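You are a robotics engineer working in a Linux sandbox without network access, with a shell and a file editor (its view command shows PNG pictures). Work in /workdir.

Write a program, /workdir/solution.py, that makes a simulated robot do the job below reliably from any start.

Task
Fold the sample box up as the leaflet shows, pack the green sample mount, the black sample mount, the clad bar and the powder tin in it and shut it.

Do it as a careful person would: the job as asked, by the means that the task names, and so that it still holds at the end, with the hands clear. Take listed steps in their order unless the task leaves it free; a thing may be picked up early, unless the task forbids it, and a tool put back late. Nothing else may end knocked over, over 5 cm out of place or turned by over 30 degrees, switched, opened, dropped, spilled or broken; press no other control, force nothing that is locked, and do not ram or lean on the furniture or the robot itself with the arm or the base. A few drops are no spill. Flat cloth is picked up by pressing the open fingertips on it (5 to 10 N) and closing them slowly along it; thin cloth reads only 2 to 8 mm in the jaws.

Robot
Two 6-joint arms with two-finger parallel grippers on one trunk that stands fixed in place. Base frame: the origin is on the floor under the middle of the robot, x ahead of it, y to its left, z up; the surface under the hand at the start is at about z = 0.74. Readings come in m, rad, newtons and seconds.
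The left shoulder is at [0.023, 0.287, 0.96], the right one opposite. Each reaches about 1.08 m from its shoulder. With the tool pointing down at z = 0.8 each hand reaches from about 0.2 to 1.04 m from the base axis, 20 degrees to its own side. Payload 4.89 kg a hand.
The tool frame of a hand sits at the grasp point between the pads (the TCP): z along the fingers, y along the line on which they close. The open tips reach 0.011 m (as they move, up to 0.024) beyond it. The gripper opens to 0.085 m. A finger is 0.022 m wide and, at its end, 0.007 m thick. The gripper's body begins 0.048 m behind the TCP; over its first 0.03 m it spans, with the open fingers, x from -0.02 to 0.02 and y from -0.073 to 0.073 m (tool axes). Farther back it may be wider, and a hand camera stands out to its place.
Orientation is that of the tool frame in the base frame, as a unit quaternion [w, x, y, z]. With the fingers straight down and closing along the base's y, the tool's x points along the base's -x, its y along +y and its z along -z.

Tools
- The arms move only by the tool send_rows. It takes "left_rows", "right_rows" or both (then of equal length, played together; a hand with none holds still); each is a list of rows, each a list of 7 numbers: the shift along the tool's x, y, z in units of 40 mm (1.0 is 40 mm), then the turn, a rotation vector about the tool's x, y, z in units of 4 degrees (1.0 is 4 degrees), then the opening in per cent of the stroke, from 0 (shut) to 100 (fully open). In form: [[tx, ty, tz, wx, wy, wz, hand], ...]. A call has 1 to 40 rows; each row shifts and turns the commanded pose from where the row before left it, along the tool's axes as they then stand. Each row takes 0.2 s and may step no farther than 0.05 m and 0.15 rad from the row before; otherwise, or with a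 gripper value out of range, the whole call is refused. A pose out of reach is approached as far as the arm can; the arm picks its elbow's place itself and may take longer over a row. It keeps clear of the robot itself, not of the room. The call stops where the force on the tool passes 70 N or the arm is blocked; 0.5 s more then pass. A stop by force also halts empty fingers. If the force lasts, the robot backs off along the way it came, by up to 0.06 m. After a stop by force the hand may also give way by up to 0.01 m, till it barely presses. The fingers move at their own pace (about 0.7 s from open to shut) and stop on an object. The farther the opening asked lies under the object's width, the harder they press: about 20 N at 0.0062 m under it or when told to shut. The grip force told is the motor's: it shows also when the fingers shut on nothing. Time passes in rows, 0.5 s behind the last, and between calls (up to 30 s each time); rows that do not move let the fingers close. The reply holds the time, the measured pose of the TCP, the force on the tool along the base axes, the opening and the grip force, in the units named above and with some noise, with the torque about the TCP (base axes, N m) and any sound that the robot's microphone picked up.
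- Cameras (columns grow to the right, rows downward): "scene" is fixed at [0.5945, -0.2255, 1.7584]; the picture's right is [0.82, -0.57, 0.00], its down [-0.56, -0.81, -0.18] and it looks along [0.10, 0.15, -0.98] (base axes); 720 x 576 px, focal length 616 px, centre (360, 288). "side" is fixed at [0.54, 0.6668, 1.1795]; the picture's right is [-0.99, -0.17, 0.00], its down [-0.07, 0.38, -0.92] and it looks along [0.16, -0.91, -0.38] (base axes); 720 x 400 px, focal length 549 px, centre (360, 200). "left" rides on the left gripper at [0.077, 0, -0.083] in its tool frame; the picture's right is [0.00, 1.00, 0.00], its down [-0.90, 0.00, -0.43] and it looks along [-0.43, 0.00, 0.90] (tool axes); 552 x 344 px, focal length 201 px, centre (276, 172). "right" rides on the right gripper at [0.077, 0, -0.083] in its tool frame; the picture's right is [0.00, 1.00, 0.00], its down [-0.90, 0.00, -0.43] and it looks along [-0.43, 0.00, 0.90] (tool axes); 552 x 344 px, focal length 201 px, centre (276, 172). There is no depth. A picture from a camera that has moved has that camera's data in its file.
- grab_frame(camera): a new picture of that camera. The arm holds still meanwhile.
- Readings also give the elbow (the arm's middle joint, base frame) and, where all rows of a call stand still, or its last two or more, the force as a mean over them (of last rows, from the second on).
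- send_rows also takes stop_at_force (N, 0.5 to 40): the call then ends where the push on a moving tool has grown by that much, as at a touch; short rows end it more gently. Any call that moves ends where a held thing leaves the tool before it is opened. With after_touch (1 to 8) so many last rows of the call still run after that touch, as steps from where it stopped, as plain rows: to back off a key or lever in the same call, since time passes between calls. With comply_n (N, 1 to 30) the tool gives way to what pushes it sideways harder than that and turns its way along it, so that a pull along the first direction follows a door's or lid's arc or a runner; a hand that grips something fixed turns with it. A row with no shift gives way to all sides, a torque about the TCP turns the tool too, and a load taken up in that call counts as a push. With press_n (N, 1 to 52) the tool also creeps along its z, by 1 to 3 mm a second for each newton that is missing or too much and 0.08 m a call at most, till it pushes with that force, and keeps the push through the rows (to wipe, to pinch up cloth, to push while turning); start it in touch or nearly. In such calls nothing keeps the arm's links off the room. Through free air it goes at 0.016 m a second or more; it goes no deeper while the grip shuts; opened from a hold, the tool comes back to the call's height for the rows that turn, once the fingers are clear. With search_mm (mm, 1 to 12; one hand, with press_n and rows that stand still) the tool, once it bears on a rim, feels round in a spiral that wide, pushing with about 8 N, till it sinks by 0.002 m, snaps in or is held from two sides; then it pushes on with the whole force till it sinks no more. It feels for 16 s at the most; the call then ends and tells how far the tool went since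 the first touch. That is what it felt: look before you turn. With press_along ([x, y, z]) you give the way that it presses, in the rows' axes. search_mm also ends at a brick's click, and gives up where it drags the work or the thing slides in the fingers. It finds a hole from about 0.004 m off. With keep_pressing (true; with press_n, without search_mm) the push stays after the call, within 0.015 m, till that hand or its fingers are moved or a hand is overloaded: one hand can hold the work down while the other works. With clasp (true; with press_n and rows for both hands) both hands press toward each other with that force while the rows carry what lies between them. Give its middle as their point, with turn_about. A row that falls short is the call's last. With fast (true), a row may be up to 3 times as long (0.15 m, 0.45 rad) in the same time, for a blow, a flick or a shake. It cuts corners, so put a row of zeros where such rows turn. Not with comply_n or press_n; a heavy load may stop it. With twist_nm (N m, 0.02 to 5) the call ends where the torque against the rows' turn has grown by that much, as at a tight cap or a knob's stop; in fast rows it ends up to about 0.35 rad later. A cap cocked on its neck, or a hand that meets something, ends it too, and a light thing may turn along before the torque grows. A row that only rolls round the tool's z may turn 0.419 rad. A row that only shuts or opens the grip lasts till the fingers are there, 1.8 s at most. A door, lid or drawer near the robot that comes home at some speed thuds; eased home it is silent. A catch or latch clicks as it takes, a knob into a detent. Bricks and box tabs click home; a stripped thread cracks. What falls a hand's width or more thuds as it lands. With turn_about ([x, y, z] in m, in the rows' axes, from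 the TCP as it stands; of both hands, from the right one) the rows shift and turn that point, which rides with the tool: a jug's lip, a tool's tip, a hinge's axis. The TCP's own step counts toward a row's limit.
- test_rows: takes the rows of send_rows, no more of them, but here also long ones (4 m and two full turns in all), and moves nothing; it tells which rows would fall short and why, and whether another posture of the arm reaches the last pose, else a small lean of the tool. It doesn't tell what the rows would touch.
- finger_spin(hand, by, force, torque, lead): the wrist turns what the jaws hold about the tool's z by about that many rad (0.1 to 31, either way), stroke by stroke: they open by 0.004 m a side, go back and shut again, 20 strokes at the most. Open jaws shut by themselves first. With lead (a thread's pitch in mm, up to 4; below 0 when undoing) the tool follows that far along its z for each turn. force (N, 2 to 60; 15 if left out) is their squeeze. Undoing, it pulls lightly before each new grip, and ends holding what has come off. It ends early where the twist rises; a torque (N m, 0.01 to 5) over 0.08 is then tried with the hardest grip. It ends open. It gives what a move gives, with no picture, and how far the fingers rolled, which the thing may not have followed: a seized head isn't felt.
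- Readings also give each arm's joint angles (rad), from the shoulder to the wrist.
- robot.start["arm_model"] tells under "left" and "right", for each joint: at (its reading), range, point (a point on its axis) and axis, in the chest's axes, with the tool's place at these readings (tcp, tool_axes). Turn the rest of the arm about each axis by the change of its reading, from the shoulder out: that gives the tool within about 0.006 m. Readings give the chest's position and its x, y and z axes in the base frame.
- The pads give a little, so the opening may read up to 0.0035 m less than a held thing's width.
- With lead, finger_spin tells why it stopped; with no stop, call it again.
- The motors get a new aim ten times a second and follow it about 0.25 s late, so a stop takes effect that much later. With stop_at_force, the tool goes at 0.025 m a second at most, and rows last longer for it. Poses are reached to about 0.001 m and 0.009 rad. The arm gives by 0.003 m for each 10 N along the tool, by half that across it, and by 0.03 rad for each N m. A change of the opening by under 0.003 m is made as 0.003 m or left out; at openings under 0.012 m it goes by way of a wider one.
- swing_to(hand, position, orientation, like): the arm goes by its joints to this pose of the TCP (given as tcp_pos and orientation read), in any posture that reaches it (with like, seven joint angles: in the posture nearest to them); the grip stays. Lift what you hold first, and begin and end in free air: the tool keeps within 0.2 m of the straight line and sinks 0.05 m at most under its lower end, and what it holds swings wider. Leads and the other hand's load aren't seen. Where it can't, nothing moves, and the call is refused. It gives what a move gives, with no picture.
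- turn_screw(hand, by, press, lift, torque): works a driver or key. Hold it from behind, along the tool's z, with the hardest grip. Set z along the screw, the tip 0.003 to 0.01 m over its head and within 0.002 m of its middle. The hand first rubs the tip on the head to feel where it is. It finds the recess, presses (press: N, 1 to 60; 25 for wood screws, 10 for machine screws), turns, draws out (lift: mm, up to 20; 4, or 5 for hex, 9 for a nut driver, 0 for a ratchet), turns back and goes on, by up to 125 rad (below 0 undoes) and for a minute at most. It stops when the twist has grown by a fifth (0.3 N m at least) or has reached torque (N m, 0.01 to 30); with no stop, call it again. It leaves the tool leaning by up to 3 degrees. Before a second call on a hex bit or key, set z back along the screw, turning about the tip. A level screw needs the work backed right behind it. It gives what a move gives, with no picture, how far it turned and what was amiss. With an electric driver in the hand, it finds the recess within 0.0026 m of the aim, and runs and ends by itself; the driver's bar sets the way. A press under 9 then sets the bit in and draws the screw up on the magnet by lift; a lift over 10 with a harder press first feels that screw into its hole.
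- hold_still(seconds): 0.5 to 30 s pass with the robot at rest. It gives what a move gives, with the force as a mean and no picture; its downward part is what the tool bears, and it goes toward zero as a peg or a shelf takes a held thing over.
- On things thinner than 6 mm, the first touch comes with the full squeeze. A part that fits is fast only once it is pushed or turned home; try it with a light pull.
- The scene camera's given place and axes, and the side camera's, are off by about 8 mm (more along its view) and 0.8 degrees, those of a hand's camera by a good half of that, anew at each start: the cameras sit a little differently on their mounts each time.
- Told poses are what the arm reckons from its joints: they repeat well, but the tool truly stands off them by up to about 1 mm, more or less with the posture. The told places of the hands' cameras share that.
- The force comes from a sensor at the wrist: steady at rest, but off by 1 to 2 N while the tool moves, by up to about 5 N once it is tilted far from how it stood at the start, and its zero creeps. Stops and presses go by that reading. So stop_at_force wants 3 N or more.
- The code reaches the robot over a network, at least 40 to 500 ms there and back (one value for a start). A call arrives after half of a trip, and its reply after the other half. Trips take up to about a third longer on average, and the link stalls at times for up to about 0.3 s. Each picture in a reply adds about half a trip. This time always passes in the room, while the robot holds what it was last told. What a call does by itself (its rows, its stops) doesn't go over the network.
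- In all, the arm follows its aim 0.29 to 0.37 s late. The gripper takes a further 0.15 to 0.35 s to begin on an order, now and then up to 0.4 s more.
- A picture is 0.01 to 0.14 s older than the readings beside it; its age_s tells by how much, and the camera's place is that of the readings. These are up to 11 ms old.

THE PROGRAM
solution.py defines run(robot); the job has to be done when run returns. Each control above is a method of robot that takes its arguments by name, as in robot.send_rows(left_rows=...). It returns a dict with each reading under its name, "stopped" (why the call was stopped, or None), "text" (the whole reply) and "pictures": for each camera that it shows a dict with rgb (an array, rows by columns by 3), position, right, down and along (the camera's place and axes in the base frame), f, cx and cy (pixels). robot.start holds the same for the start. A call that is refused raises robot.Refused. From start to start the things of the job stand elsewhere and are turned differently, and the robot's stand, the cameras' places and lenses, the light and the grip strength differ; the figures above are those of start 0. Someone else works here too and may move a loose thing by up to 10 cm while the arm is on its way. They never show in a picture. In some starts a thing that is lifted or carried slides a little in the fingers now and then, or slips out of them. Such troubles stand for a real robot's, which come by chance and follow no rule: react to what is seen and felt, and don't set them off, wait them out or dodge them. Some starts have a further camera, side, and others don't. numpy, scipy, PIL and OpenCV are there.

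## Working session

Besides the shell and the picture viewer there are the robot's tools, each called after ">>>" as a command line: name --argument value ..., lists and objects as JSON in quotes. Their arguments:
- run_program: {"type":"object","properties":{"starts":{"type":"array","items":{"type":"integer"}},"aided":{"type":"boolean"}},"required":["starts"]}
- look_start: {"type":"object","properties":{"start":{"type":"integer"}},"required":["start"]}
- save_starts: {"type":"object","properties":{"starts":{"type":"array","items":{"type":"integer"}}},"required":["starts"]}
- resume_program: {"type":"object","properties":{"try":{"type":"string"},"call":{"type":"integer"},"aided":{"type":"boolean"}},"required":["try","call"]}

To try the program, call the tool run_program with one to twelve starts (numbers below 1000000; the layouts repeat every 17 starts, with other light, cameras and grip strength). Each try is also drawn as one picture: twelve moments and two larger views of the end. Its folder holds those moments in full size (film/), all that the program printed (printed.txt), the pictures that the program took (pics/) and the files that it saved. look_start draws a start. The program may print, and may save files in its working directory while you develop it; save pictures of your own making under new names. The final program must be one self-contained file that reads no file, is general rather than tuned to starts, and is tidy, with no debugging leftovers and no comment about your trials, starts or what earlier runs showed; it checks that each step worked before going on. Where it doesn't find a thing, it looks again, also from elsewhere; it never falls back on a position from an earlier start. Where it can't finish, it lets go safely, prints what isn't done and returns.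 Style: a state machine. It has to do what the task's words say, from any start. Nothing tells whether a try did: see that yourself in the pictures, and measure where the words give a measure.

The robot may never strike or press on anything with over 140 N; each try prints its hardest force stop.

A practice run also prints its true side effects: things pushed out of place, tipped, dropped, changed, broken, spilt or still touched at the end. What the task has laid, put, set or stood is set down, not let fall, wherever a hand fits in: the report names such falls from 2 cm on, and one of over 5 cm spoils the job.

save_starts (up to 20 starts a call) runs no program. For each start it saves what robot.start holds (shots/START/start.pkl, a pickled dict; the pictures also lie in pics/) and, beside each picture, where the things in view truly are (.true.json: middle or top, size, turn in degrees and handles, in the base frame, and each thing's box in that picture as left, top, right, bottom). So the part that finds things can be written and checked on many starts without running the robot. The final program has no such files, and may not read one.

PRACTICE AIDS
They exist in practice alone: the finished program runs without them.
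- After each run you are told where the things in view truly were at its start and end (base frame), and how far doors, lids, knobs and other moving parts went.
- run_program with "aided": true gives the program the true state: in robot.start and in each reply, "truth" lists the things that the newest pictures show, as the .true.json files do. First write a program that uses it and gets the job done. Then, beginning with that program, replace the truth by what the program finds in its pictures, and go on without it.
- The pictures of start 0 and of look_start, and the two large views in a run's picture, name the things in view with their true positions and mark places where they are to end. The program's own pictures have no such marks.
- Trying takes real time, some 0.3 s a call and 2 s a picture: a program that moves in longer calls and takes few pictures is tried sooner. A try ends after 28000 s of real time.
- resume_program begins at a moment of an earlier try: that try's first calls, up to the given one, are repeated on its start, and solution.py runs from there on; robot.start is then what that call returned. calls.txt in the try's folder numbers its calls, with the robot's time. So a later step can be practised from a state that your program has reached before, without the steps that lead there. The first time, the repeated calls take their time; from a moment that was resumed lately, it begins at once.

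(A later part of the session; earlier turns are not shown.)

>>> run_program --starts '[21,24,25,26,32,37]' --aided true

```text
start 21: the program ran to its end; ended at 1048 s after 520 calls; force stops 0; side effects: none; picture: runs/045_start21/film.png
truly, at the start (base frame, m): sample box middle [0.664, -0.212, 0.742], turned 88.0 degrees; green sample mount middle [0.588, 0.11, 0.75], turned 97.0 degrees; sample box inside top [0.663, -0.212, 0.743], turned 88.0 degrees; black sample mount middle [0.634, -0.017, 0.75], turned -150.0 degrees; clad bar middle [0.612, -0.418, 0.749], turned -68.0 degrees; powder tin middle [0.741, -0.423, 0.752], turned -152.0 degrees; outer cone middle [0.63, 0.265, 0.876], turned -90.0 degrees; union nut middle [0.63, 0.265, 0.839], turned -90.0 degrees; scrap tray middle [0.71, 0.11, 0.752], turned -90.0 degrees; sample box right back ear middle [0.572, -0.098, 0.742], turned to 0.0 degrees (shut 90.0, open 0.0); sample box left back ear middle [0.566, -0.32, 0.742], turned to 0.0 degrees (shut 90.0, open 0.0); sample box left side middle [0.661, -0.323, 0.742], turned to -0.0 degrees (shut 90.0, open 0.0); sample box right lid wing middle [0.477, -0.105, 0.741], turned to 0.0 degrees (shut 90.0, open 0.0); sample box right side middle [0.667, -0.101, 0.742], turned to -0.0 degrees (shut 90.0, open 0.0); sample box left lid wing middle [0.472, -0.308, 0.741], turned to 0.0 degrees (shut 90.0, open 0.0); sample box left front ear middle [0.758, -0.326, 0.742], turned to -0.0 degrees (shut 90.0, open 0.0)
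truly, at the end (base frame, m): sample box middle [0.521, -0.14, 0.741], turned -92.0 degrees; green sample mount middle [0.497, -0.104, 0.753], turned 95.0 degrees; sample box inside top [0.523, -0.14, 0.743], turned -92.0 degrees; black sample mount middle [0.553, -0.107, 0.753], turned -152.0 degrees; clad bar middle [0.554, -0.174, 0.752], turned -92.0 degrees; powder tin middle [0.499, -0.171, 0.755], turned -153.0 degrees; sample box right front ear middle [0.445, -0.205, 0.761], turned to 89.5 degrees (shut 90.0, open 0.0); sample box wall top middle [0.448, -0.137, 0.78], turned to 89.7 degrees (shut 90.0, open 0.0); sample box right side middle [0.518, -0.231, 0.761], turned to 89.3 degrees (shut 90.0, open 0.0); sample box right lid wing middle [0.521, -0.228, 0.762], turned to 87.1 degrees (shut 90.0, open 0.0); outer cone middle [0.63, 0.265, 0.876], turned -90.0 degrees; sample box front wall middle [0.444, -0.137, 0.761], turned to 89.2 degrees (shut 90.0, open 0.0); sample box inner wall middle [0.451, -0.137, 0.761], turned to 89.3 degrees (shut 90.0, open 0.0); sample box lid flap middle [0.457, -0.138, 0.758], turned to 95.1 degrees (shut 90.0, open 0.0); union nut middle [0.63, 0.265, 0.839], turned -90.0 degrees; burnt lens middle [0.6, 0.405, 0.748], turned -90.0 degrees
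truly, parts that move: sample box right back ear turns from 90 (shut) to 0 (open) degrees: 0 at the start, -40 to 153.2 on the way, 90 at the end; sample box left back ear turns from 90 (shut) to 0 (open) degrees: 0 at the start, -38.4 to 153.6 on the way, 90 at the end; sample box left side turns from 90 (shut) to 0 (open) degrees: -0 at the start, -0.1 to 148.9 on the way, 89.3 at the end; sample box right lid wing turns from 90 (shut) to 0 (open) degrees: 0 at the start, 0 to 114.2 on the way, 87.1 at the end; sample box right side turns from 90 (shut) to 0 (open) degrees: -0 at the start, -0.1 to 149.2 on the way, 89.3 at the end; sample box left lid wing turns from 90 (shut) to 0 (open) degrees: 0 at the start, 0 to 113.4 on the way, 87.1 at the end; sample box left front ear turns from 90 (shut) to 0 (open) degrees: -0 at the start, -38.4 to 152 on the way, 89.5 at the end; sample box lid flap turns from 90 (shut) to 0 (open) degrees: -0 at the start, -0 to 159.8 on the way, 95.1 at the end
The box is folded, packed and shut.

start 24: the program ran to its end; ended at 398 s after 252 calls; force stops 0; side effects: none; picture: runs/045_start24/film.png
truly, at the start (base frame, m): sample box middle [0.62, -0.109, 0.741], turned -117.0 degrees; green sample mount middle [0.599, 0.182, 0.75], turned -162.0 degrees; sample box inside top [0.621, -0.109, 0.743], turned -117.0 degrees; black sample mount middle [0.584, 0.111, 0.75], turned -168.0 degrees; clad bar middle [0.468, -0.339, 0.749], turned 64.0 degrees; powder tin middle [0.492, -0.478, 0.752], turned -54.0 degrees; outer cone middle [0.63, 0.315, 0.876], turned -90.0 degrees; union nut middle [0.63, 0.315, 0.839], turned -90.0 degrees; scrap tray middle [0.71, 0.16, 0.752], turned -90.0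 degrees; sample box left front ear middle [0.584, 0.035, 0.741], turned to 0.0 degrees (shut 90.0, open 0.0); sample box left side middle [0.671, -0.01, 0.741], turned to 0.0 degrees (shut 90.0, open 0.0); head leaflet middle [0.919, 0.315, 0.873], turned -90.0 degrees; sample box right back ear middle [0.654, -0.251, 0.741], turned to 0.0 degrees (shut 90.0, open 0.0); sample box right side middle [0.569, -0.207, 0.741], turned to 0.0 degrees (shut 90.0, open 0.0); sample box left back ear middle [0.755, -0.054, 0.741], turned to 0.0 degrees (shut 90.0, open 0.0); sample box front wall middle [0.534, -0.064, 0.741], turned to -0.0 degrees (shut 90.0, open 0.0)
truly, at the end (base frame, m): sample box middle [0.546, -0.144, 0.742], turned -97.0 degrees; green sample mount middle [0.599, 0.182, 0.75], turned -162.0 degrees; sample box inside top [0.548, -0.144, 0.743], turned -97.0 degrees; black sample mount middle [0.584, 0.111, 0.75], turned -168.0 degrees; clad bar middle [0.467, -0.37, 0.749], turned 64.0 degrees; powder tin middle [0.492, -0.478, 0.752], turned -54.0 degrees; sample box right front ear middle [0.436, -0.243, 0.742], turned to 0.5 degrees (shut 90.0, open 0.0); outer cone middle [0.63, 0.315, 0.876], turned -90.0 degrees; union nut middle [0.63, 0.315, 0.839], turned -90.0 degrees; sample box right side middle [0.533, -0.255, 0.741], turned to -0.0 degrees (shut 90.0, open 0.0); sample box inner wall middle [0.405, -0.128, 0.742], turned to -0.0 degrees (shut 90.0, open 0.0); sample box wall top middle [0.428, -0.13, 0.742], turned to -0.0 degrees (shut 90.0, open 0.0); sample box front wall middle [0.45, -0.133, 0.742], turned to 0.0 degrees (shut 90.0, open 0.0); sample box right back ear middle [0.628, -0.265, 0.742], turned to 0.5 degrees (shut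 90.0, open 0.0); sample box left front ear middle [0.462, -0.023, 0.742], turned to 0.1 degrees (shut 90.0, open 0.0)
truly, parts that move: sample box left front ear turns from 90 (shut) to 0 (open) degrees: 0 at the start, 0 to 0.1 on the way, 0.1 at the end; sample box left side turns from 90 (shut) to 0 (open) degrees: 0 at the start, -0.1 to 0 on the way, -0 at the end; sample box right back ear turns from 90 (shut) to 0 (open) degrees: 0 at the start, 0 to 0.5 on the way, 0.5 at the end; sample box right side turns from 90 (shut) to 0 (open) degrees: 0 at the start, -0.1 to 0 on the way, -0 at the end; sample box left back ear turns from 90 (shut) to 0 (open) degrees: 0 at the start, 0 to 0.5 on the way, 0.5 at the end; sample box front wall turns from 90 (shut) to 0 (open) degrees: -0 at the start, -0 to -0 on the way, 0 at the end; sample box right front ear turns from 90 (shut) to 0 (open) degrees: 0 at the start, 0 to 0.5 on the way, 0.5 at the end; sample box inner wall turns from 90 (shut) to 0 (open) degrees: 0 at the start, 0 to 0 on the way, -0 at the end
Gave up at 'place crease right side'. Not done: folding the box, packing the green sample mount, packing the black sample mount, packing the clad bar, packing the powder tin, shutting the box.

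start 25: the program ran to its end; ended at 876 s after 399 calls; force stops 0; side effects: none; picture: runs/045_start25/film.png
truly, at the start (base frame, m): sample box middle [0.57, -0.135, 0.741], turned -77.0 degrees; green sample mount middle [0.594, 0.137, 0.75], turned -100.0 degrees; sample box inside top [0.572, -0.134, 0.743], turned -77.0 degrees; black sample mount middle [0.541, 0.054, 0.75], turned -107.0 degrees; clad bar middle [0.534, -0.432, 0.749], turned -110.0 degrees; powder tin middle [0.74, -0.37, 0.752], turned -47.0 degrees; sample box right front ear middle [0.501, -0.265, 0.741], turned to 0.0 degrees (shut 90.0, open 0.0); outer cone middle [0.63, 0.315, 0.876], turned -90.0 degrees; sample box right side middle [0.596, -0.243, 0.741], turned to 0.0 degrees (shut 90.0, open 0.0); union nut middle [0.63, 0.315, 0.839], turned -90.0 degrees; sample box left side middle [0.545, -0.027, 0.741], turned to 0.0 degrees (shut 90.0, open 0.0); sample box left back ear middle [0.638, -0.005, 0.741], turned to 0.0 degrees (shut 90.0, open 0.0); scrap tray middle [0.71, 0.16, 0.752], turned -90.0 degrees; sample box wall top middle [0.454, -0.162, 0.741], turned to 0.0 degrees (shut 90.0, open 0.0); sample box inner wall middle [0.432, -0.167, 0.741], turned to 0.0 degrees (shut 90.0, open 0.0); sample box left front ear middle [0.45, -0.049, 0.741], turned to 0.0 degrees (shut 90.0, open 0.0)
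truly, at the end (base frame, m): sample box middle [0.511, -0.143, 0.741], turned -88.0 degrees; green sample mount middle [0.485, -0.111, 0.753], turned -98.0 degrees; sample box inside top [0.513, -0.143, 0.743], turned -88.0 degrees; black sample mount middle [0.539, -0.109, 0.753], turned -105.0 degrees; clad bar middle [0.544, -0.176, 0.752], turned -88.0 degrees; powder tin middle [0.489, -0.177, 0.755], turned -44.0 degrees; sample box right front ear middle [0.44, -0.213, 0.761], turned to 89.5 degrees (shut 90.0, open 0.0); sample box wall top middle [0.438, -0.146, 0.78], turned to 91.2 degrees (shut 90.0, open 0.0); outer cone middle [0.63, 0.315, 0.876], turned -90.0 degrees; sample box right side middle [0.515, -0.235, 0.761], turned to 89.3 degrees (shut 90.0, open 0.0); sample box right lid wing middle [0.517, -0.231, 0.762], turned to 87.1 degrees (shut 90.0, open 0.0); sample box front wall middle [0.434, -0.146, 0.761], turned to 89.2 degrees (shut 90.0, open 0.0); sample box inner wall middle [0.442, -0.146, 0.761], turned to 87.8 degrees (shut 90.0, open 0.0); union nut middle [0.63, 0.315, 0.839], turned -90.0 degrees; sample box lid flap middle [0.447, -0.145, 0.758], turned to 95.4 degrees (shut 90.0, open 0.0); sample box lid middle [0.516, -0.143, 0.777], turned to 92.1 degrees (shut 90.0, open 0.0)
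truly, parts that move: sample box right front ear turns from 90 (shut) to 0 (open) degrees: 0 at the start, -41.4 to 153.6 on the way, 89.5 at the end; sample box right side turns from 90 (shut) to 0 (open) degrees: 0 at the start, -0.1 to 149.6 on the way, 89.3 at the end; sample box left side turns from 90 (shut) to 0 (open) degrees: 0 at the start, -0.1 to 149.1 on the way, 89.3 at the end; sample box left back ear turns from 90 (shut) to 0 (open) degrees: 0 at the start, -39.5 to 154.4 on the way, 90.2 at the end; sample box wall top turns from 90 (shut) to 0 (open) degrees: 0 at the start, -0.4 to 98.3 on the way, 91.2 at the end; sample box inner wall turns from 90 (shut) to 0 (open) degrees: 0 at the start, -0.4 to 109.4 on the way, 87.8 at the end; sample box left front ear turns from 90 (shut) to 0 (open) degrees: 0 at the start, -39.5 to 154.8 on the way, 89.5 at the end; sample box front wall turns from 90 (shut) to 0 (open) degrees: -0 at the start, -0 to 90.7 on the way, 89.2 at the end
The box is folded, packed and shut.

start 26: the program ran to its end; ended at 1106 s after 560 calls; force stops 0; side effects: none; picture: runs/045_start26/film.png
truly, at the start (base frame, m): sample box middle [0.664, -0.183, 0.741], turned -120.0 degrees; green sample mount middle [0.681, 0.133, 0.75], turned 155.0 degrees; sample box inside top [0.665, -0.184, 0.743], turned -120.0 degrees; black sample mount middle [0.72, 0.017, 0.75], turned 121.0 degrees; clad bar middle [0.635, -0.487, 0.749], turned 34.0 degrees; powder tin middle [0.598, -0.376, 0.752], turned 55.0 degrees; sample box left front ear middle [0.634, -0.039, 0.741], turned to 0.0 degrees (shut 90.0, open 0.0); sample box right front ear middle [0.524, -0.232, 0.741], turned to 0.0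 degrees (shut 90.0, open 0.0); sample box inner wall middle [0.54, -0.113, 0.741], turned to 0.0 degrees (shut 90.0, open 0.0); sample box wall top middle [0.56, -0.124, 0.741], turned to 0.0 degrees (shut 90.0, open 0.0); sample box right side middle [0.609, -0.28, 0.741], turned to 0.0 degrees (shut 90.0, open 0.0); sample box front wall middle [0.58, -0.136, 0.741], turned to -0.0 degrees (shut 90.0, open 0.0); sample box left side middle [0.719, -0.087, 0.741], turned to 0.0 degrees (shut 90.0, open 0.0); outer cone middle [0.73, 0.315, 0.876], turned -90.0 degrees; sample box right back ear middle [0.692, -0.327, 0.741], turned to 0.0 degrees (shut 90.0, open 0.0); union nut middle [0.73, 0.315, 0.839], turned -90.0 degrees
truly, at the end (base frame, m): sample box middle [0.594, -0.139, 0.741], turned -93.0 degrees; green sample mount middle [0.571, -0.104, 0.753], turned 154.0 degrees; sample box inside top [0.596, -0.139, 0.743], turned -93.0 degrees; black sample mount middle [0.624, -0.106, 0.753], turned 118.0 degrees; clad bar middle [0.625, -0.177, 0.752], turned 87.0 degrees; powder tin middle [0.572, -0.17, 0.755], turned 52.0 degrees; sample box right front ear middle [0.517, -0.202, 0.761], turned to 89.5 degrees (shut 90.0, open 0.0); sample box wall top middle [0.521, -0.135, 0.78], turned to 90.6 degrees (shut 90.0, open 0.0); sample box front wall middle [0.517, -0.135, 0.761], turned to 89.2 degrees (shut 90.0, open 0.0); sample box right side middle [0.589, -0.23, 0.761], turned to 89.6 degrees (shut 90.0, open 0.0); sample box right lid wing middle [0.592, -0.227, 0.762], turned to 87.1 degrees (shut 90.0, open 0.0); sample box inner wall middle [0.524, -0.135, 0.761], turned to 88.4 degrees (shut 90.0, open 0.0); sample box lid flap middle [0.529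, -0.135, 0.758], turned to 94.3 degrees (shut 90.0, open 0.0); sample box lid middle [0.599, -0.139, 0.777], turned to 92.1 degrees (shut 90.0, open 0.0); outer cone middle [0.73, 0.315, 0.876], turned -90.0 degrees; sample box left front ear middle [0.524, -0.067, 0.761], turned to 89.5 degrees (shut 90.0, open 0.0)
truly, parts that move: sample box left front ear turns from 90 (shut) to 0 (open) degrees: 0 at the start, -36.5 to 153.1 on the way, 89.5 at the end; sample box right front ear turns from 90 (shut) to 0 (open) degrees: 0 at the start, -47 to 153.2 on the way, 89.5 at the end; sample box inner wall turns from 90 (shut) to 0 (open) degrees: 0 at the start, -0.7 to 108.8 on the way, 88.4 at the end; sample box wall top turns from 90 (shut) to 0 (open) degrees: 0 at the start, -0.6 to 98.2 on the way, 90.6 at the end; sample box right side turns from 90 (shut) to 0 (open) degrees: 0 at the start, -0.1 to 151 on the way, 89.6 at the end; sample box front wall turns from 90 (shut) to 0 (open) degrees: -0 at the start, -0 to 90.7 on the way, 89.2 at the end; sample box left side turns from 90 (shut) to 0 (open) degrees: 0 at the start, -0.1 to 148.4 on the way, 89.3 at the end; sample box right back ear turns from 90 (shut) to 0 (open) degrees: 0 at the start, -47 to 153.7 on the way, 90.1 at the end
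pack green sample mount: the green sample mount is not between the fingers
The box is folded, packed and shut.

start 32: the program ran to its end; ended at 962 s after 448 calls; force stops 0; side effects: none; picture: runs/045_start32/film.png
truly, at the start (base frame, m): sample box middle [0.731, -0.256, 0.741], turned -82.0 degrees; green sample mount middle [0.647, -0.032, 0.75], turned 92.0 degrees; sample box inside top [0.733, -0.256, 0.743], turned -82.0 degrees; black sample mount middle [0.864, -0.048, 0.75], turned -61.0 degrees; clad bar middle [0.974, -0.405, 0.749], turned -41.0 degrees; powder tin middle [0.588, -0.436, 0.752], turned 143.0 degrees; sample box right front ear middle [0.649, -0.379, 0.741], turned to 0.0 degrees (shut 90.0, open 0.0); sample box right side middle [0.746, -0.367, 0.741], turned to 0.0 degrees (shut 90.0, open 0.0); outer cone middle [0.78, 0.265, 0.876], turned -90.0 degrees; sample box inner wall middle [0.591, -0.275, 0.741], turned to 0.0 degrees (shut 90.0, open 0.0); sample box wall top middle [0.613, -0.272, 0.741], turned to 0.0 degrees (shut 90.0, open 0.0); sample box front wall middle [0.636, -0.269, 0.741], turned to -0.0 degrees (shut 90.0, open 0.0); union nut middle [0.78, 0.265, 0.839], turned -90.0 degrees; sample box right back ear middle [0.84, -0.354, 0.741], turned to 0.0 degrees (shut 90.0, open 0.0); sample box left front ear middle [0.62, -0.159, 0.741], turned to 0.0 degrees (shut 90.0, open 0.0); sample box left side middle [0.716, -0.146, 0.741], turned to 0.0 degrees (shut 90.0, open 0.0)
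truly, at the end (base frame, m): sample box middle [0.64, -0.148, 0.741], turned -88.0 degrees; green sample mount middle [0.614, -0.116, 0.753], turned 94.0 degrees; sample box inside top [0.642, -0.148, 0.743], turned -88.0 degrees; black sample mount middle [0.668, -0.113, 0.753], turned -58.0 degrees; clad bar middle [0.674, -0.179, 0.752], turned -88.0 degrees; powder tin middle [0.619, -0.182, 0.755], turned 145.0 degrees; sample box right front ear middle [0.569, -0.218, 0.761], turned to 89.5 degrees (shut 90.0, open 0.0); sample box wall top middle [0.567, -0.151, 0.781], turned to 88.9 degrees (shut 90.0, open 0.0); sample box front wall middle [0.564, -0.151, 0.761], turned to 89.2 degrees (shut 90.0, open 0.0); sample box inner wall middle [0.571, -0.151, 0.761], turned to 90.1 degrees (shut 90.0, open 0.0); sample box lid flap middle [0.576, -0.151, 0.758], turned to 95.0 degrees (shut 90.0, open 0.0); sample box right side middle [0.644, -0.24, 0.761], turned to 89.3 degrees (shut 90.0, open 0.0); sample box right lid wing middle [0.646, -0.236, 0.762], turned to 87.1 degrees (shut 90.0, open 0.0); sample box left front ear middle [0.565, -0.083, 0.761], turned to 89.5 degrees (shut 90.0, open 0.0)
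truly, parts that move: sample box right front ear turns from 90 (shut) to 0 (open) degrees: 0 at the start, -43.4 to 153.7 on the way, 89.5 at the end; sample box right side turns from 90 (shut) to 0 (open) degrees: 0 at the start, 0 to 150.1 on the way, 89.3 at the end; sample box inner wall turns from 90 (shut) to 0 (open) degrees: 0 at the start, -0.4 to 110 on the way, 90.1 at the end; sample box wall top turns from 90 (shut) to 0 (open) degrees: 0 at the start, -0.8 to 98.3 on the way, 88.9 at the end; sample box front wall turns from 90 (shut) to 0 (open) degrees: -0 at the start, -0 to 90.7 on the way, 89.2 at the end; sample box right back ear turns from 90 (shut) to 0 (open) degrees: 0 at the start, -43.3 to 154.1 on the way, 90.1 at the end; sample box left front ear turns from 90 (shut) to 0 (open) degrees: 0 at the start, -39.8 to 153.5 on the way, 89.5 at the end; sample box left side turns from 90 (shut) to 0 (open) degrees: 0 at the start, -0.1 to 149.2 on the way, 89.3 at the end
The box is folded, packed and shut.

start 37: the program ran to its end; ended at 1102 s after 470 calls; force stops 0; side effects: none; picture: runs/045_start37/film.png
truly, at the start (base frame, m): sample box middle [0.736, -0.228, 0.741], turned -83.0 degrees; green sample mount middle [0.597, 0.034, 0.75], turned 178.0 degrees; sample box inside top [0.738, -0.228, 0.743], turned -83.0 degrees; black sample mount middle [0.647, -0.044, 0.75], turned -179.0 degrees; clad bar middle [0.672, -0.482, 0.749], turned -129.0 degrees; powder tin middle [0.882, -0.448, 0.752], turned 118.0 degrees; outer cone middle [0.78, 0.215, 0.876], turned -90.0 degrees; union nut middle [0.78, 0.215, 0.839], turned -90.0 degrees; sample box right front ear middle [0.652, -0.35, 0.741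], turned to 0.0 degrees (shut 90.0, open 0.0); sample box left front ear middle [0.626, -0.13, 0.741], turned to 0.0 degrees (shut 90.0, open 0.0); sample box inner wall middle [0.595, -0.245, 0.741], turned to 0.0 degrees (shut 90.0, open 0.0); sample box left side middle [0.723, -0.118, 0.741], turned to 0.0 degrees (shut 90.0, open 0.0); sample box wall top middle [0.618, -0.242, 0.741], turned to 0.0 degrees (shut 90.0, open 0.0); scrap tray middle [0.86, 0.06, 0.752], turned -90.0 degrees; sample box front wall middle [0.64, -0.24, 0.741], turned to -0.0 degrees (shut 90.0, open 0.0); sample box right side middle [0.749, -0.339, 0.741], turned to 0.0 degrees (shut 90.0, open 0.0)
truly, at the end (base frame, m): sample box middle [0.638, -0.183, 0.741], turned -89.0 degrees; green sample mount middle [0.611, -0.15, 0.753], turned 179.0 degrees; sample box inside top [0.64, -0.183, 0.743], turned -89.0 degrees; black sample mount middle [0.666, -0.148, 0.753], turned -177.0 degrees; clad bar middle [0.671, -0.218, 0.752], turned -88.0 degrees; powder tin middle [0.615, -0.217, 0.755], turned 119.0 degrees; sample box right front ear middle [0.566, -0.252, 0.761], turned to 89.5 degrees (shut 90.0, open 0.0); sample box wall top middle [0.565, -0.185, 0.78], turned to 89.9 degrees (shut 90.0, open 0.0); sample box front wall middle [0.561, -0.185, 0.761], turned to 89.2 degrees (shut 90.0, open 0.0); sample box inner wall middle [0.568, -0.185, 0.761], turned to 89.1 degrees (shut 90.0, open 0.0); sample box lid flap middle [0.574, -0.184, 0.758], turned to 95.4 degrees (shut 90.0, open 0.0); sample box right side middle [0.64, -0.274, 0.761], turned to 89.5 degrees (shut 90.0, open 0.0); sample box right lid wing middle [0.643, -0.27, 0.762], turned to 87.1 degrees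 (shut 90.0, open 0.0); sample box left front ear middle [0.563, -0.117, 0.761], turned to 89.5 degrees (shut 90.0, open 0.0); sample box lid middle [0.643, -0.183, 0.777], turned to 92.1 degrees (shut 90.0, open 0.0)
truly, parts that move: sample box right front ear turns from 90 (shut) to 0 (open) degrees: 0 at the start, -45 to 154.1 on the way, 89.5 at the end; sample box left front ear turns from 90 (shut) to 0 (open) degrees: 0 at the start, -34.7 to 153 on the way, 89.5 at the end; sample box inner wall turns from 90 (shut) to 0 (open) degrees: 0 at the start, -0.4 to 110 on the way, 89.1 at the end; sample box left side turns from 90 (shut) to 0 (open) degrees: 0 at the start, -0.1 to 148 on the way, 89.3 at the end; sample box wall top turns from 90 (shut) to 0 (open) degrees: 0 at the start, -0.5 to 98.5 on the way, 89.9 at the end; sample box front wall turns from 90 (shut) to 0 (open) degrees: -0 at the start, -0 to 90.7 on the way, 89.2 at the end; sample box right side turns from 90 (shut) to 0 (open) degrees: 0 at the start, -0.1 to 150.5 on the way, 89.5 at the end; sample box back wall turns from 90 (shut) to 0 (open) degrees: -0 at the start, -0.3 to 90.6 on the way, 90.6 at the end
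The box is folded, packed and shut.
```

```bash
cd /workdir && ls && wc -l src/* && cat dev/build.py && cat src/10_head* src/20_box*
```

```text
dev
pics
runs
shots
solution.py
src
src_v1
src_v2
start0
truth_summary.py
   86 src/10_head.py
  105 src/20_box.py
  440 src/30_vision.py
  251 src/40_robot.py
  108 src/45_plans.py
  739 src/50_job.py
 1729 total
# build.py [final] | [stop=STATE] [from=runs/xxx:CALL]
import sys,glob,base64,zlib,pickle,re
A=dict(a.split('=',1) if '=' in a else (a,1) for a in sys.argv[1:])
s=''.join(open(f).read().rstrip('\n')+'\n\n' for f in sorted(glob.glob('/workdir/src/*.py'))).rstrip('\n')+'\n'
if 'final' not in A:
    st='';c0=0;first={}
    if 'from' in A:
        r,c0=A['from'].split(':'); st=base64.b64encode(zlib.compress(open(f'/workdir/runs/{r}/state_{c0}.pkl','rb').read())).decode()
        m=pickle.load(open('/workdir/shots/0/start.pkl','rb'))
    s+=f"\nSTOP={A.get('stop','')!r}\nCALL0={c0}\nSTATE={st!r}\nCHEAT={'cheat' in A}\n"+open('/workdir/dev/hook.py').read()
open('/workdir/solution.py','w').write(s); compile(s,'solution.py','exec')
"""Folds the sample box, packs the two mounts, the clad bar and the powder tin, and shuts it.

Lengths are in mm and angles in degrees. "Table" coordinates are those of the robot's base, with
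z = 0 on the table top. "Box" coordinates have their origin under the middle of the box's floor,
x toward the lid and y to the left of that.
"""
from collections import Counter, namedtuple
from functools import cached_property

import cv2
import numpy as np
from scipy.spatial.transform import Rotation

TABLE_TOP = np.array([0.0, 0.0, 740.0])
X, Y, Z = np.eye(3)


# ---------------------------------------------------------------- geometry

def vec(*values):
    return np.array(values, float)


def unit(v):
    return np.asarray(v, float) / np.linalg.norm(v, axis=-1, keepdims=True)


def sin(angle):
    return np.sin(np.radians(angle))


def cos(angle):
    return np.cos(np.radians(angle))


def wrap(angle):
    return (angle + 180.0) % 360.0 - 180.0


def ramp(values, low, high):
    return np.clip((values - low) / (high - low), 0, 1)


def heading(angle):
    return vec(cos(angle), sin(angle), 0)


def bearing(v):
    return float(np.degrees(np.arctan2(v[1], v[0])))


def turn(axis, angle):
    x, y, z = unit(axis)
    k = np.array([[0, -z, y], [z, 0, -x], [-y, x, 0]])
    return np.eye(3) + sin(angle) * k + (1 - cos(angle)) * k @ k


def from_base(point):
    return np.asarray(point, float) * 1000.0 - TABLE_TOP


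def inside(outline, points):
    """Which of the points lie within the polygon."""
    x, y = points[..., 0, None], points[..., 1, None]
    (x0, y0), (x1, y1) = outline[:, :2].T, np.roll(outline[:, :2], -1, 0).T
    crossing = ((y0 > y) != (y1 > y)) & (x < x0 + (y - y0) * (x1 - x0) / (y1 - y0 + 1e-9))
    return crossing.sum(-1) % 2 == 1


class Place(namedtuple("Place", "x y yaw")):
    """Where something stands on the table."""

    @property
    def origin(self):
        return vec(self.x, self.y, 0)

    @property
    def axes(self):
        return turn(Z, self.yaw)

    def to_table(self, points):
        return np.asarray(points, float) @ self.axes.T + self.origin

    def from_table(self, points):
        return (np.asarray(points, float) - self.origin) @ self.axes


# ---------------------------------------------------------------- the box

CARD = 3.0
Panel = namedtuple("Panel", "parent hinge way outline")


def mirrored(half):
    return half + [(x, -y) for x, y in reversed(half)]


def box_panels():
    """The panels of the flat blank, each with its hinge and the way it runs from there."""
    table = {
        "floor": (None, (0, 0), (1, 0), mirrored([(-77.5, 92.5), (77.5, 92.5)])),
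        "front wall": ("floor", (-76.5, 0), (-1, 0), mirrored([(-116.5, 93), (-75.5, 93)])),
        "wall top": ("front wall", (-115.5, 0), (-1, 0), mirrored([(-123.5, 89), (-114.5, 89)])),
        "inner wall": ("wall top", (-122.5, 0), (-1, 0), mirrored(
            [(-159.5, 33), (-162.5, 35), (-162.5, 66), (-159.5, 68), (-159.5, 86.5), (-121.5, 89)])),
        "back wall": ("floor", (76.5, 0), (1, 0), mirrored([(75.5, 92), (116.5, 92)])),
        "lid": ("back wall", (115.5, 0), (1, 0), mirrored([(114.5, 88), (259.7, 88)])),
        "flap": ("lid", (258.5, 0), (1, 0), mirrored([(257.5, 84.6), (290.3, 69.5)])),
    }
    wing = [(120.5, 86), (127.7, 99.7), (139.8, 110.2), (155.5, 118.3), (241, 118.3), (253.6, 86)]
    for side, s in (("left", 1), ("right", -1)):
        table[side + " side"] = ("floor", (0, 91.5 * s), (0, s), [
            (-74, 90.5 * s), (-74, 131 * s), (74, 131 * s), (74, 90.5 * s)])
        table[side + " wing"] = ("lid", (195, 87 * s), (0, s), [(x, y * s) for x, y in wing])
        for end, e, length in (("front", -1, 50.5), ("back", 1, 47.3)):
            ear = [(72, 95), (72, 129), (73 + 0.6 * length, 129), (73 + length, 119), (73 + length, 95)]
            table[f"{side} {end} ear"] = (
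                side + " side", (73 * e, 110 * s), (e, 0), [(x * e, y * s) for x, y in ear])
    return {name: Panel(parent, vec(*hinge, CARD / 2), vec(*way, 0),
                        np.array([(x, y, CARD / 2) for x, y in outline]))
            for name, (parent, hinge, way, outline) in table.items()}


PANELS = box_panels()
SLOTS = [np.array([(-72, 32 * s), (-72, 69 * s), (-67.5, 69 * s), (-67.5, 32 * s)]) for s in (1, -1)]
FLAT = dict.fromkeys(PANELS, 0.0)


def panel_frames(place, folds):
    """For each panel the rotation and shift that take it from the flat blank to the table."""
    frames = {"floor": (place.axes, place.origin)}
    for name, panel in PANELS.items():
        if panel.parent:
            axes, shift = frames[panel.parent]
            fold = turn(np.cross(panel.way, Z), folds[name])
            frames[name] = (axes @ fold, shift + axes @ (panel.hinge - fold @ panel.hinge))
    return frames


def on_blank(points):
    return np.any([inside(panel.outline, points) for panel in PANELS.values()], 0)


def rim_points(spacing=4.0):
    """Points along the rims of the panels: panel, point, way along, way out, if at a slot, if cut."""
    rims = [(name, panel.outline[:, :2], 1) for name, panel in PANELS.items()]
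    rims += [("floor", slot, -1) for slot in SLOTS]
    found = []
    for name, outline, sense in rims:
        for a, b in zip(outline, np.roll(outline, -1, 0)):
            length = np.linalg.norm(b - a)
            along = vec(*(b - a) / length, 0)
            out = np.cross(along, Z)
            if inside(outline, (a + b) / 2 + 0.3 * out[:2]) == (sense > 0):
                out = -out
            for s in np.arange(3.0 + (length - 6) % spacing / 2, length - 2.9, spacing):
                found.append((name, vec(*a, CARD / 2) + along * s, along, out, sense < 0))
    names, points, along, out, slot = map(np.array, zip(*found))
    return names, points, along, out, slot, slot | ~on_blank(points + 0.3 * out)


RIM_PANEL, RIM_POINT, RIM_ALONG, RIM_OUT, RIM_SLOT, RIM_CUT = rim_points()
RIM_INDEX = np.array([list(PANELS).index(name) for name in RIM_PANEL])


def folded_rims(place, folds):
    """The rim points on the table, and the axes of the panel that each belongs to."""
    frames = panel_frames(place, folds)
    axes = np.array([frames[name][0] for name in PANELS])[RIM_INDEX]
    shifts = np.array([frames[name][1] for name in PANELS])[RIM_INDEX]
    return np.einsum("nij,nj->ni", axes, RIM_POINT) + shifts, axes


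def card_between(place, folds, eye, points):
    """How white the card looks that hides each point from the eye; 0 where none does.

    Card is the whiter the more it faces up toward the light.
    """
    nearest, white = np.ones(len(points)), np.zeros(len(points))
    for name, (axes, shift) in panel_frames(place, folds).items():
        a, b = (eye - shift) @ axes, (points - shift) @ axes
        side = np.sign(a[2] - CARD / 2)
        s = ((1 + side) * CARD / 2 - a[2]) / (b[:, 2] - a[2] + 1e-9)
        hit = (s > 0) & (s < nearest)
        hit[hit] = inside(PANELS[name].outline, a + s[hit, None] * (b[hit] - a))
        nearest[hit], white[hit] = s[hit], whiteness(side * axes[2, 2])
    return white


def whiteness(upward):
    return 0.2 + 0.8 * ramp(upward, 0.1, 0.7)
```

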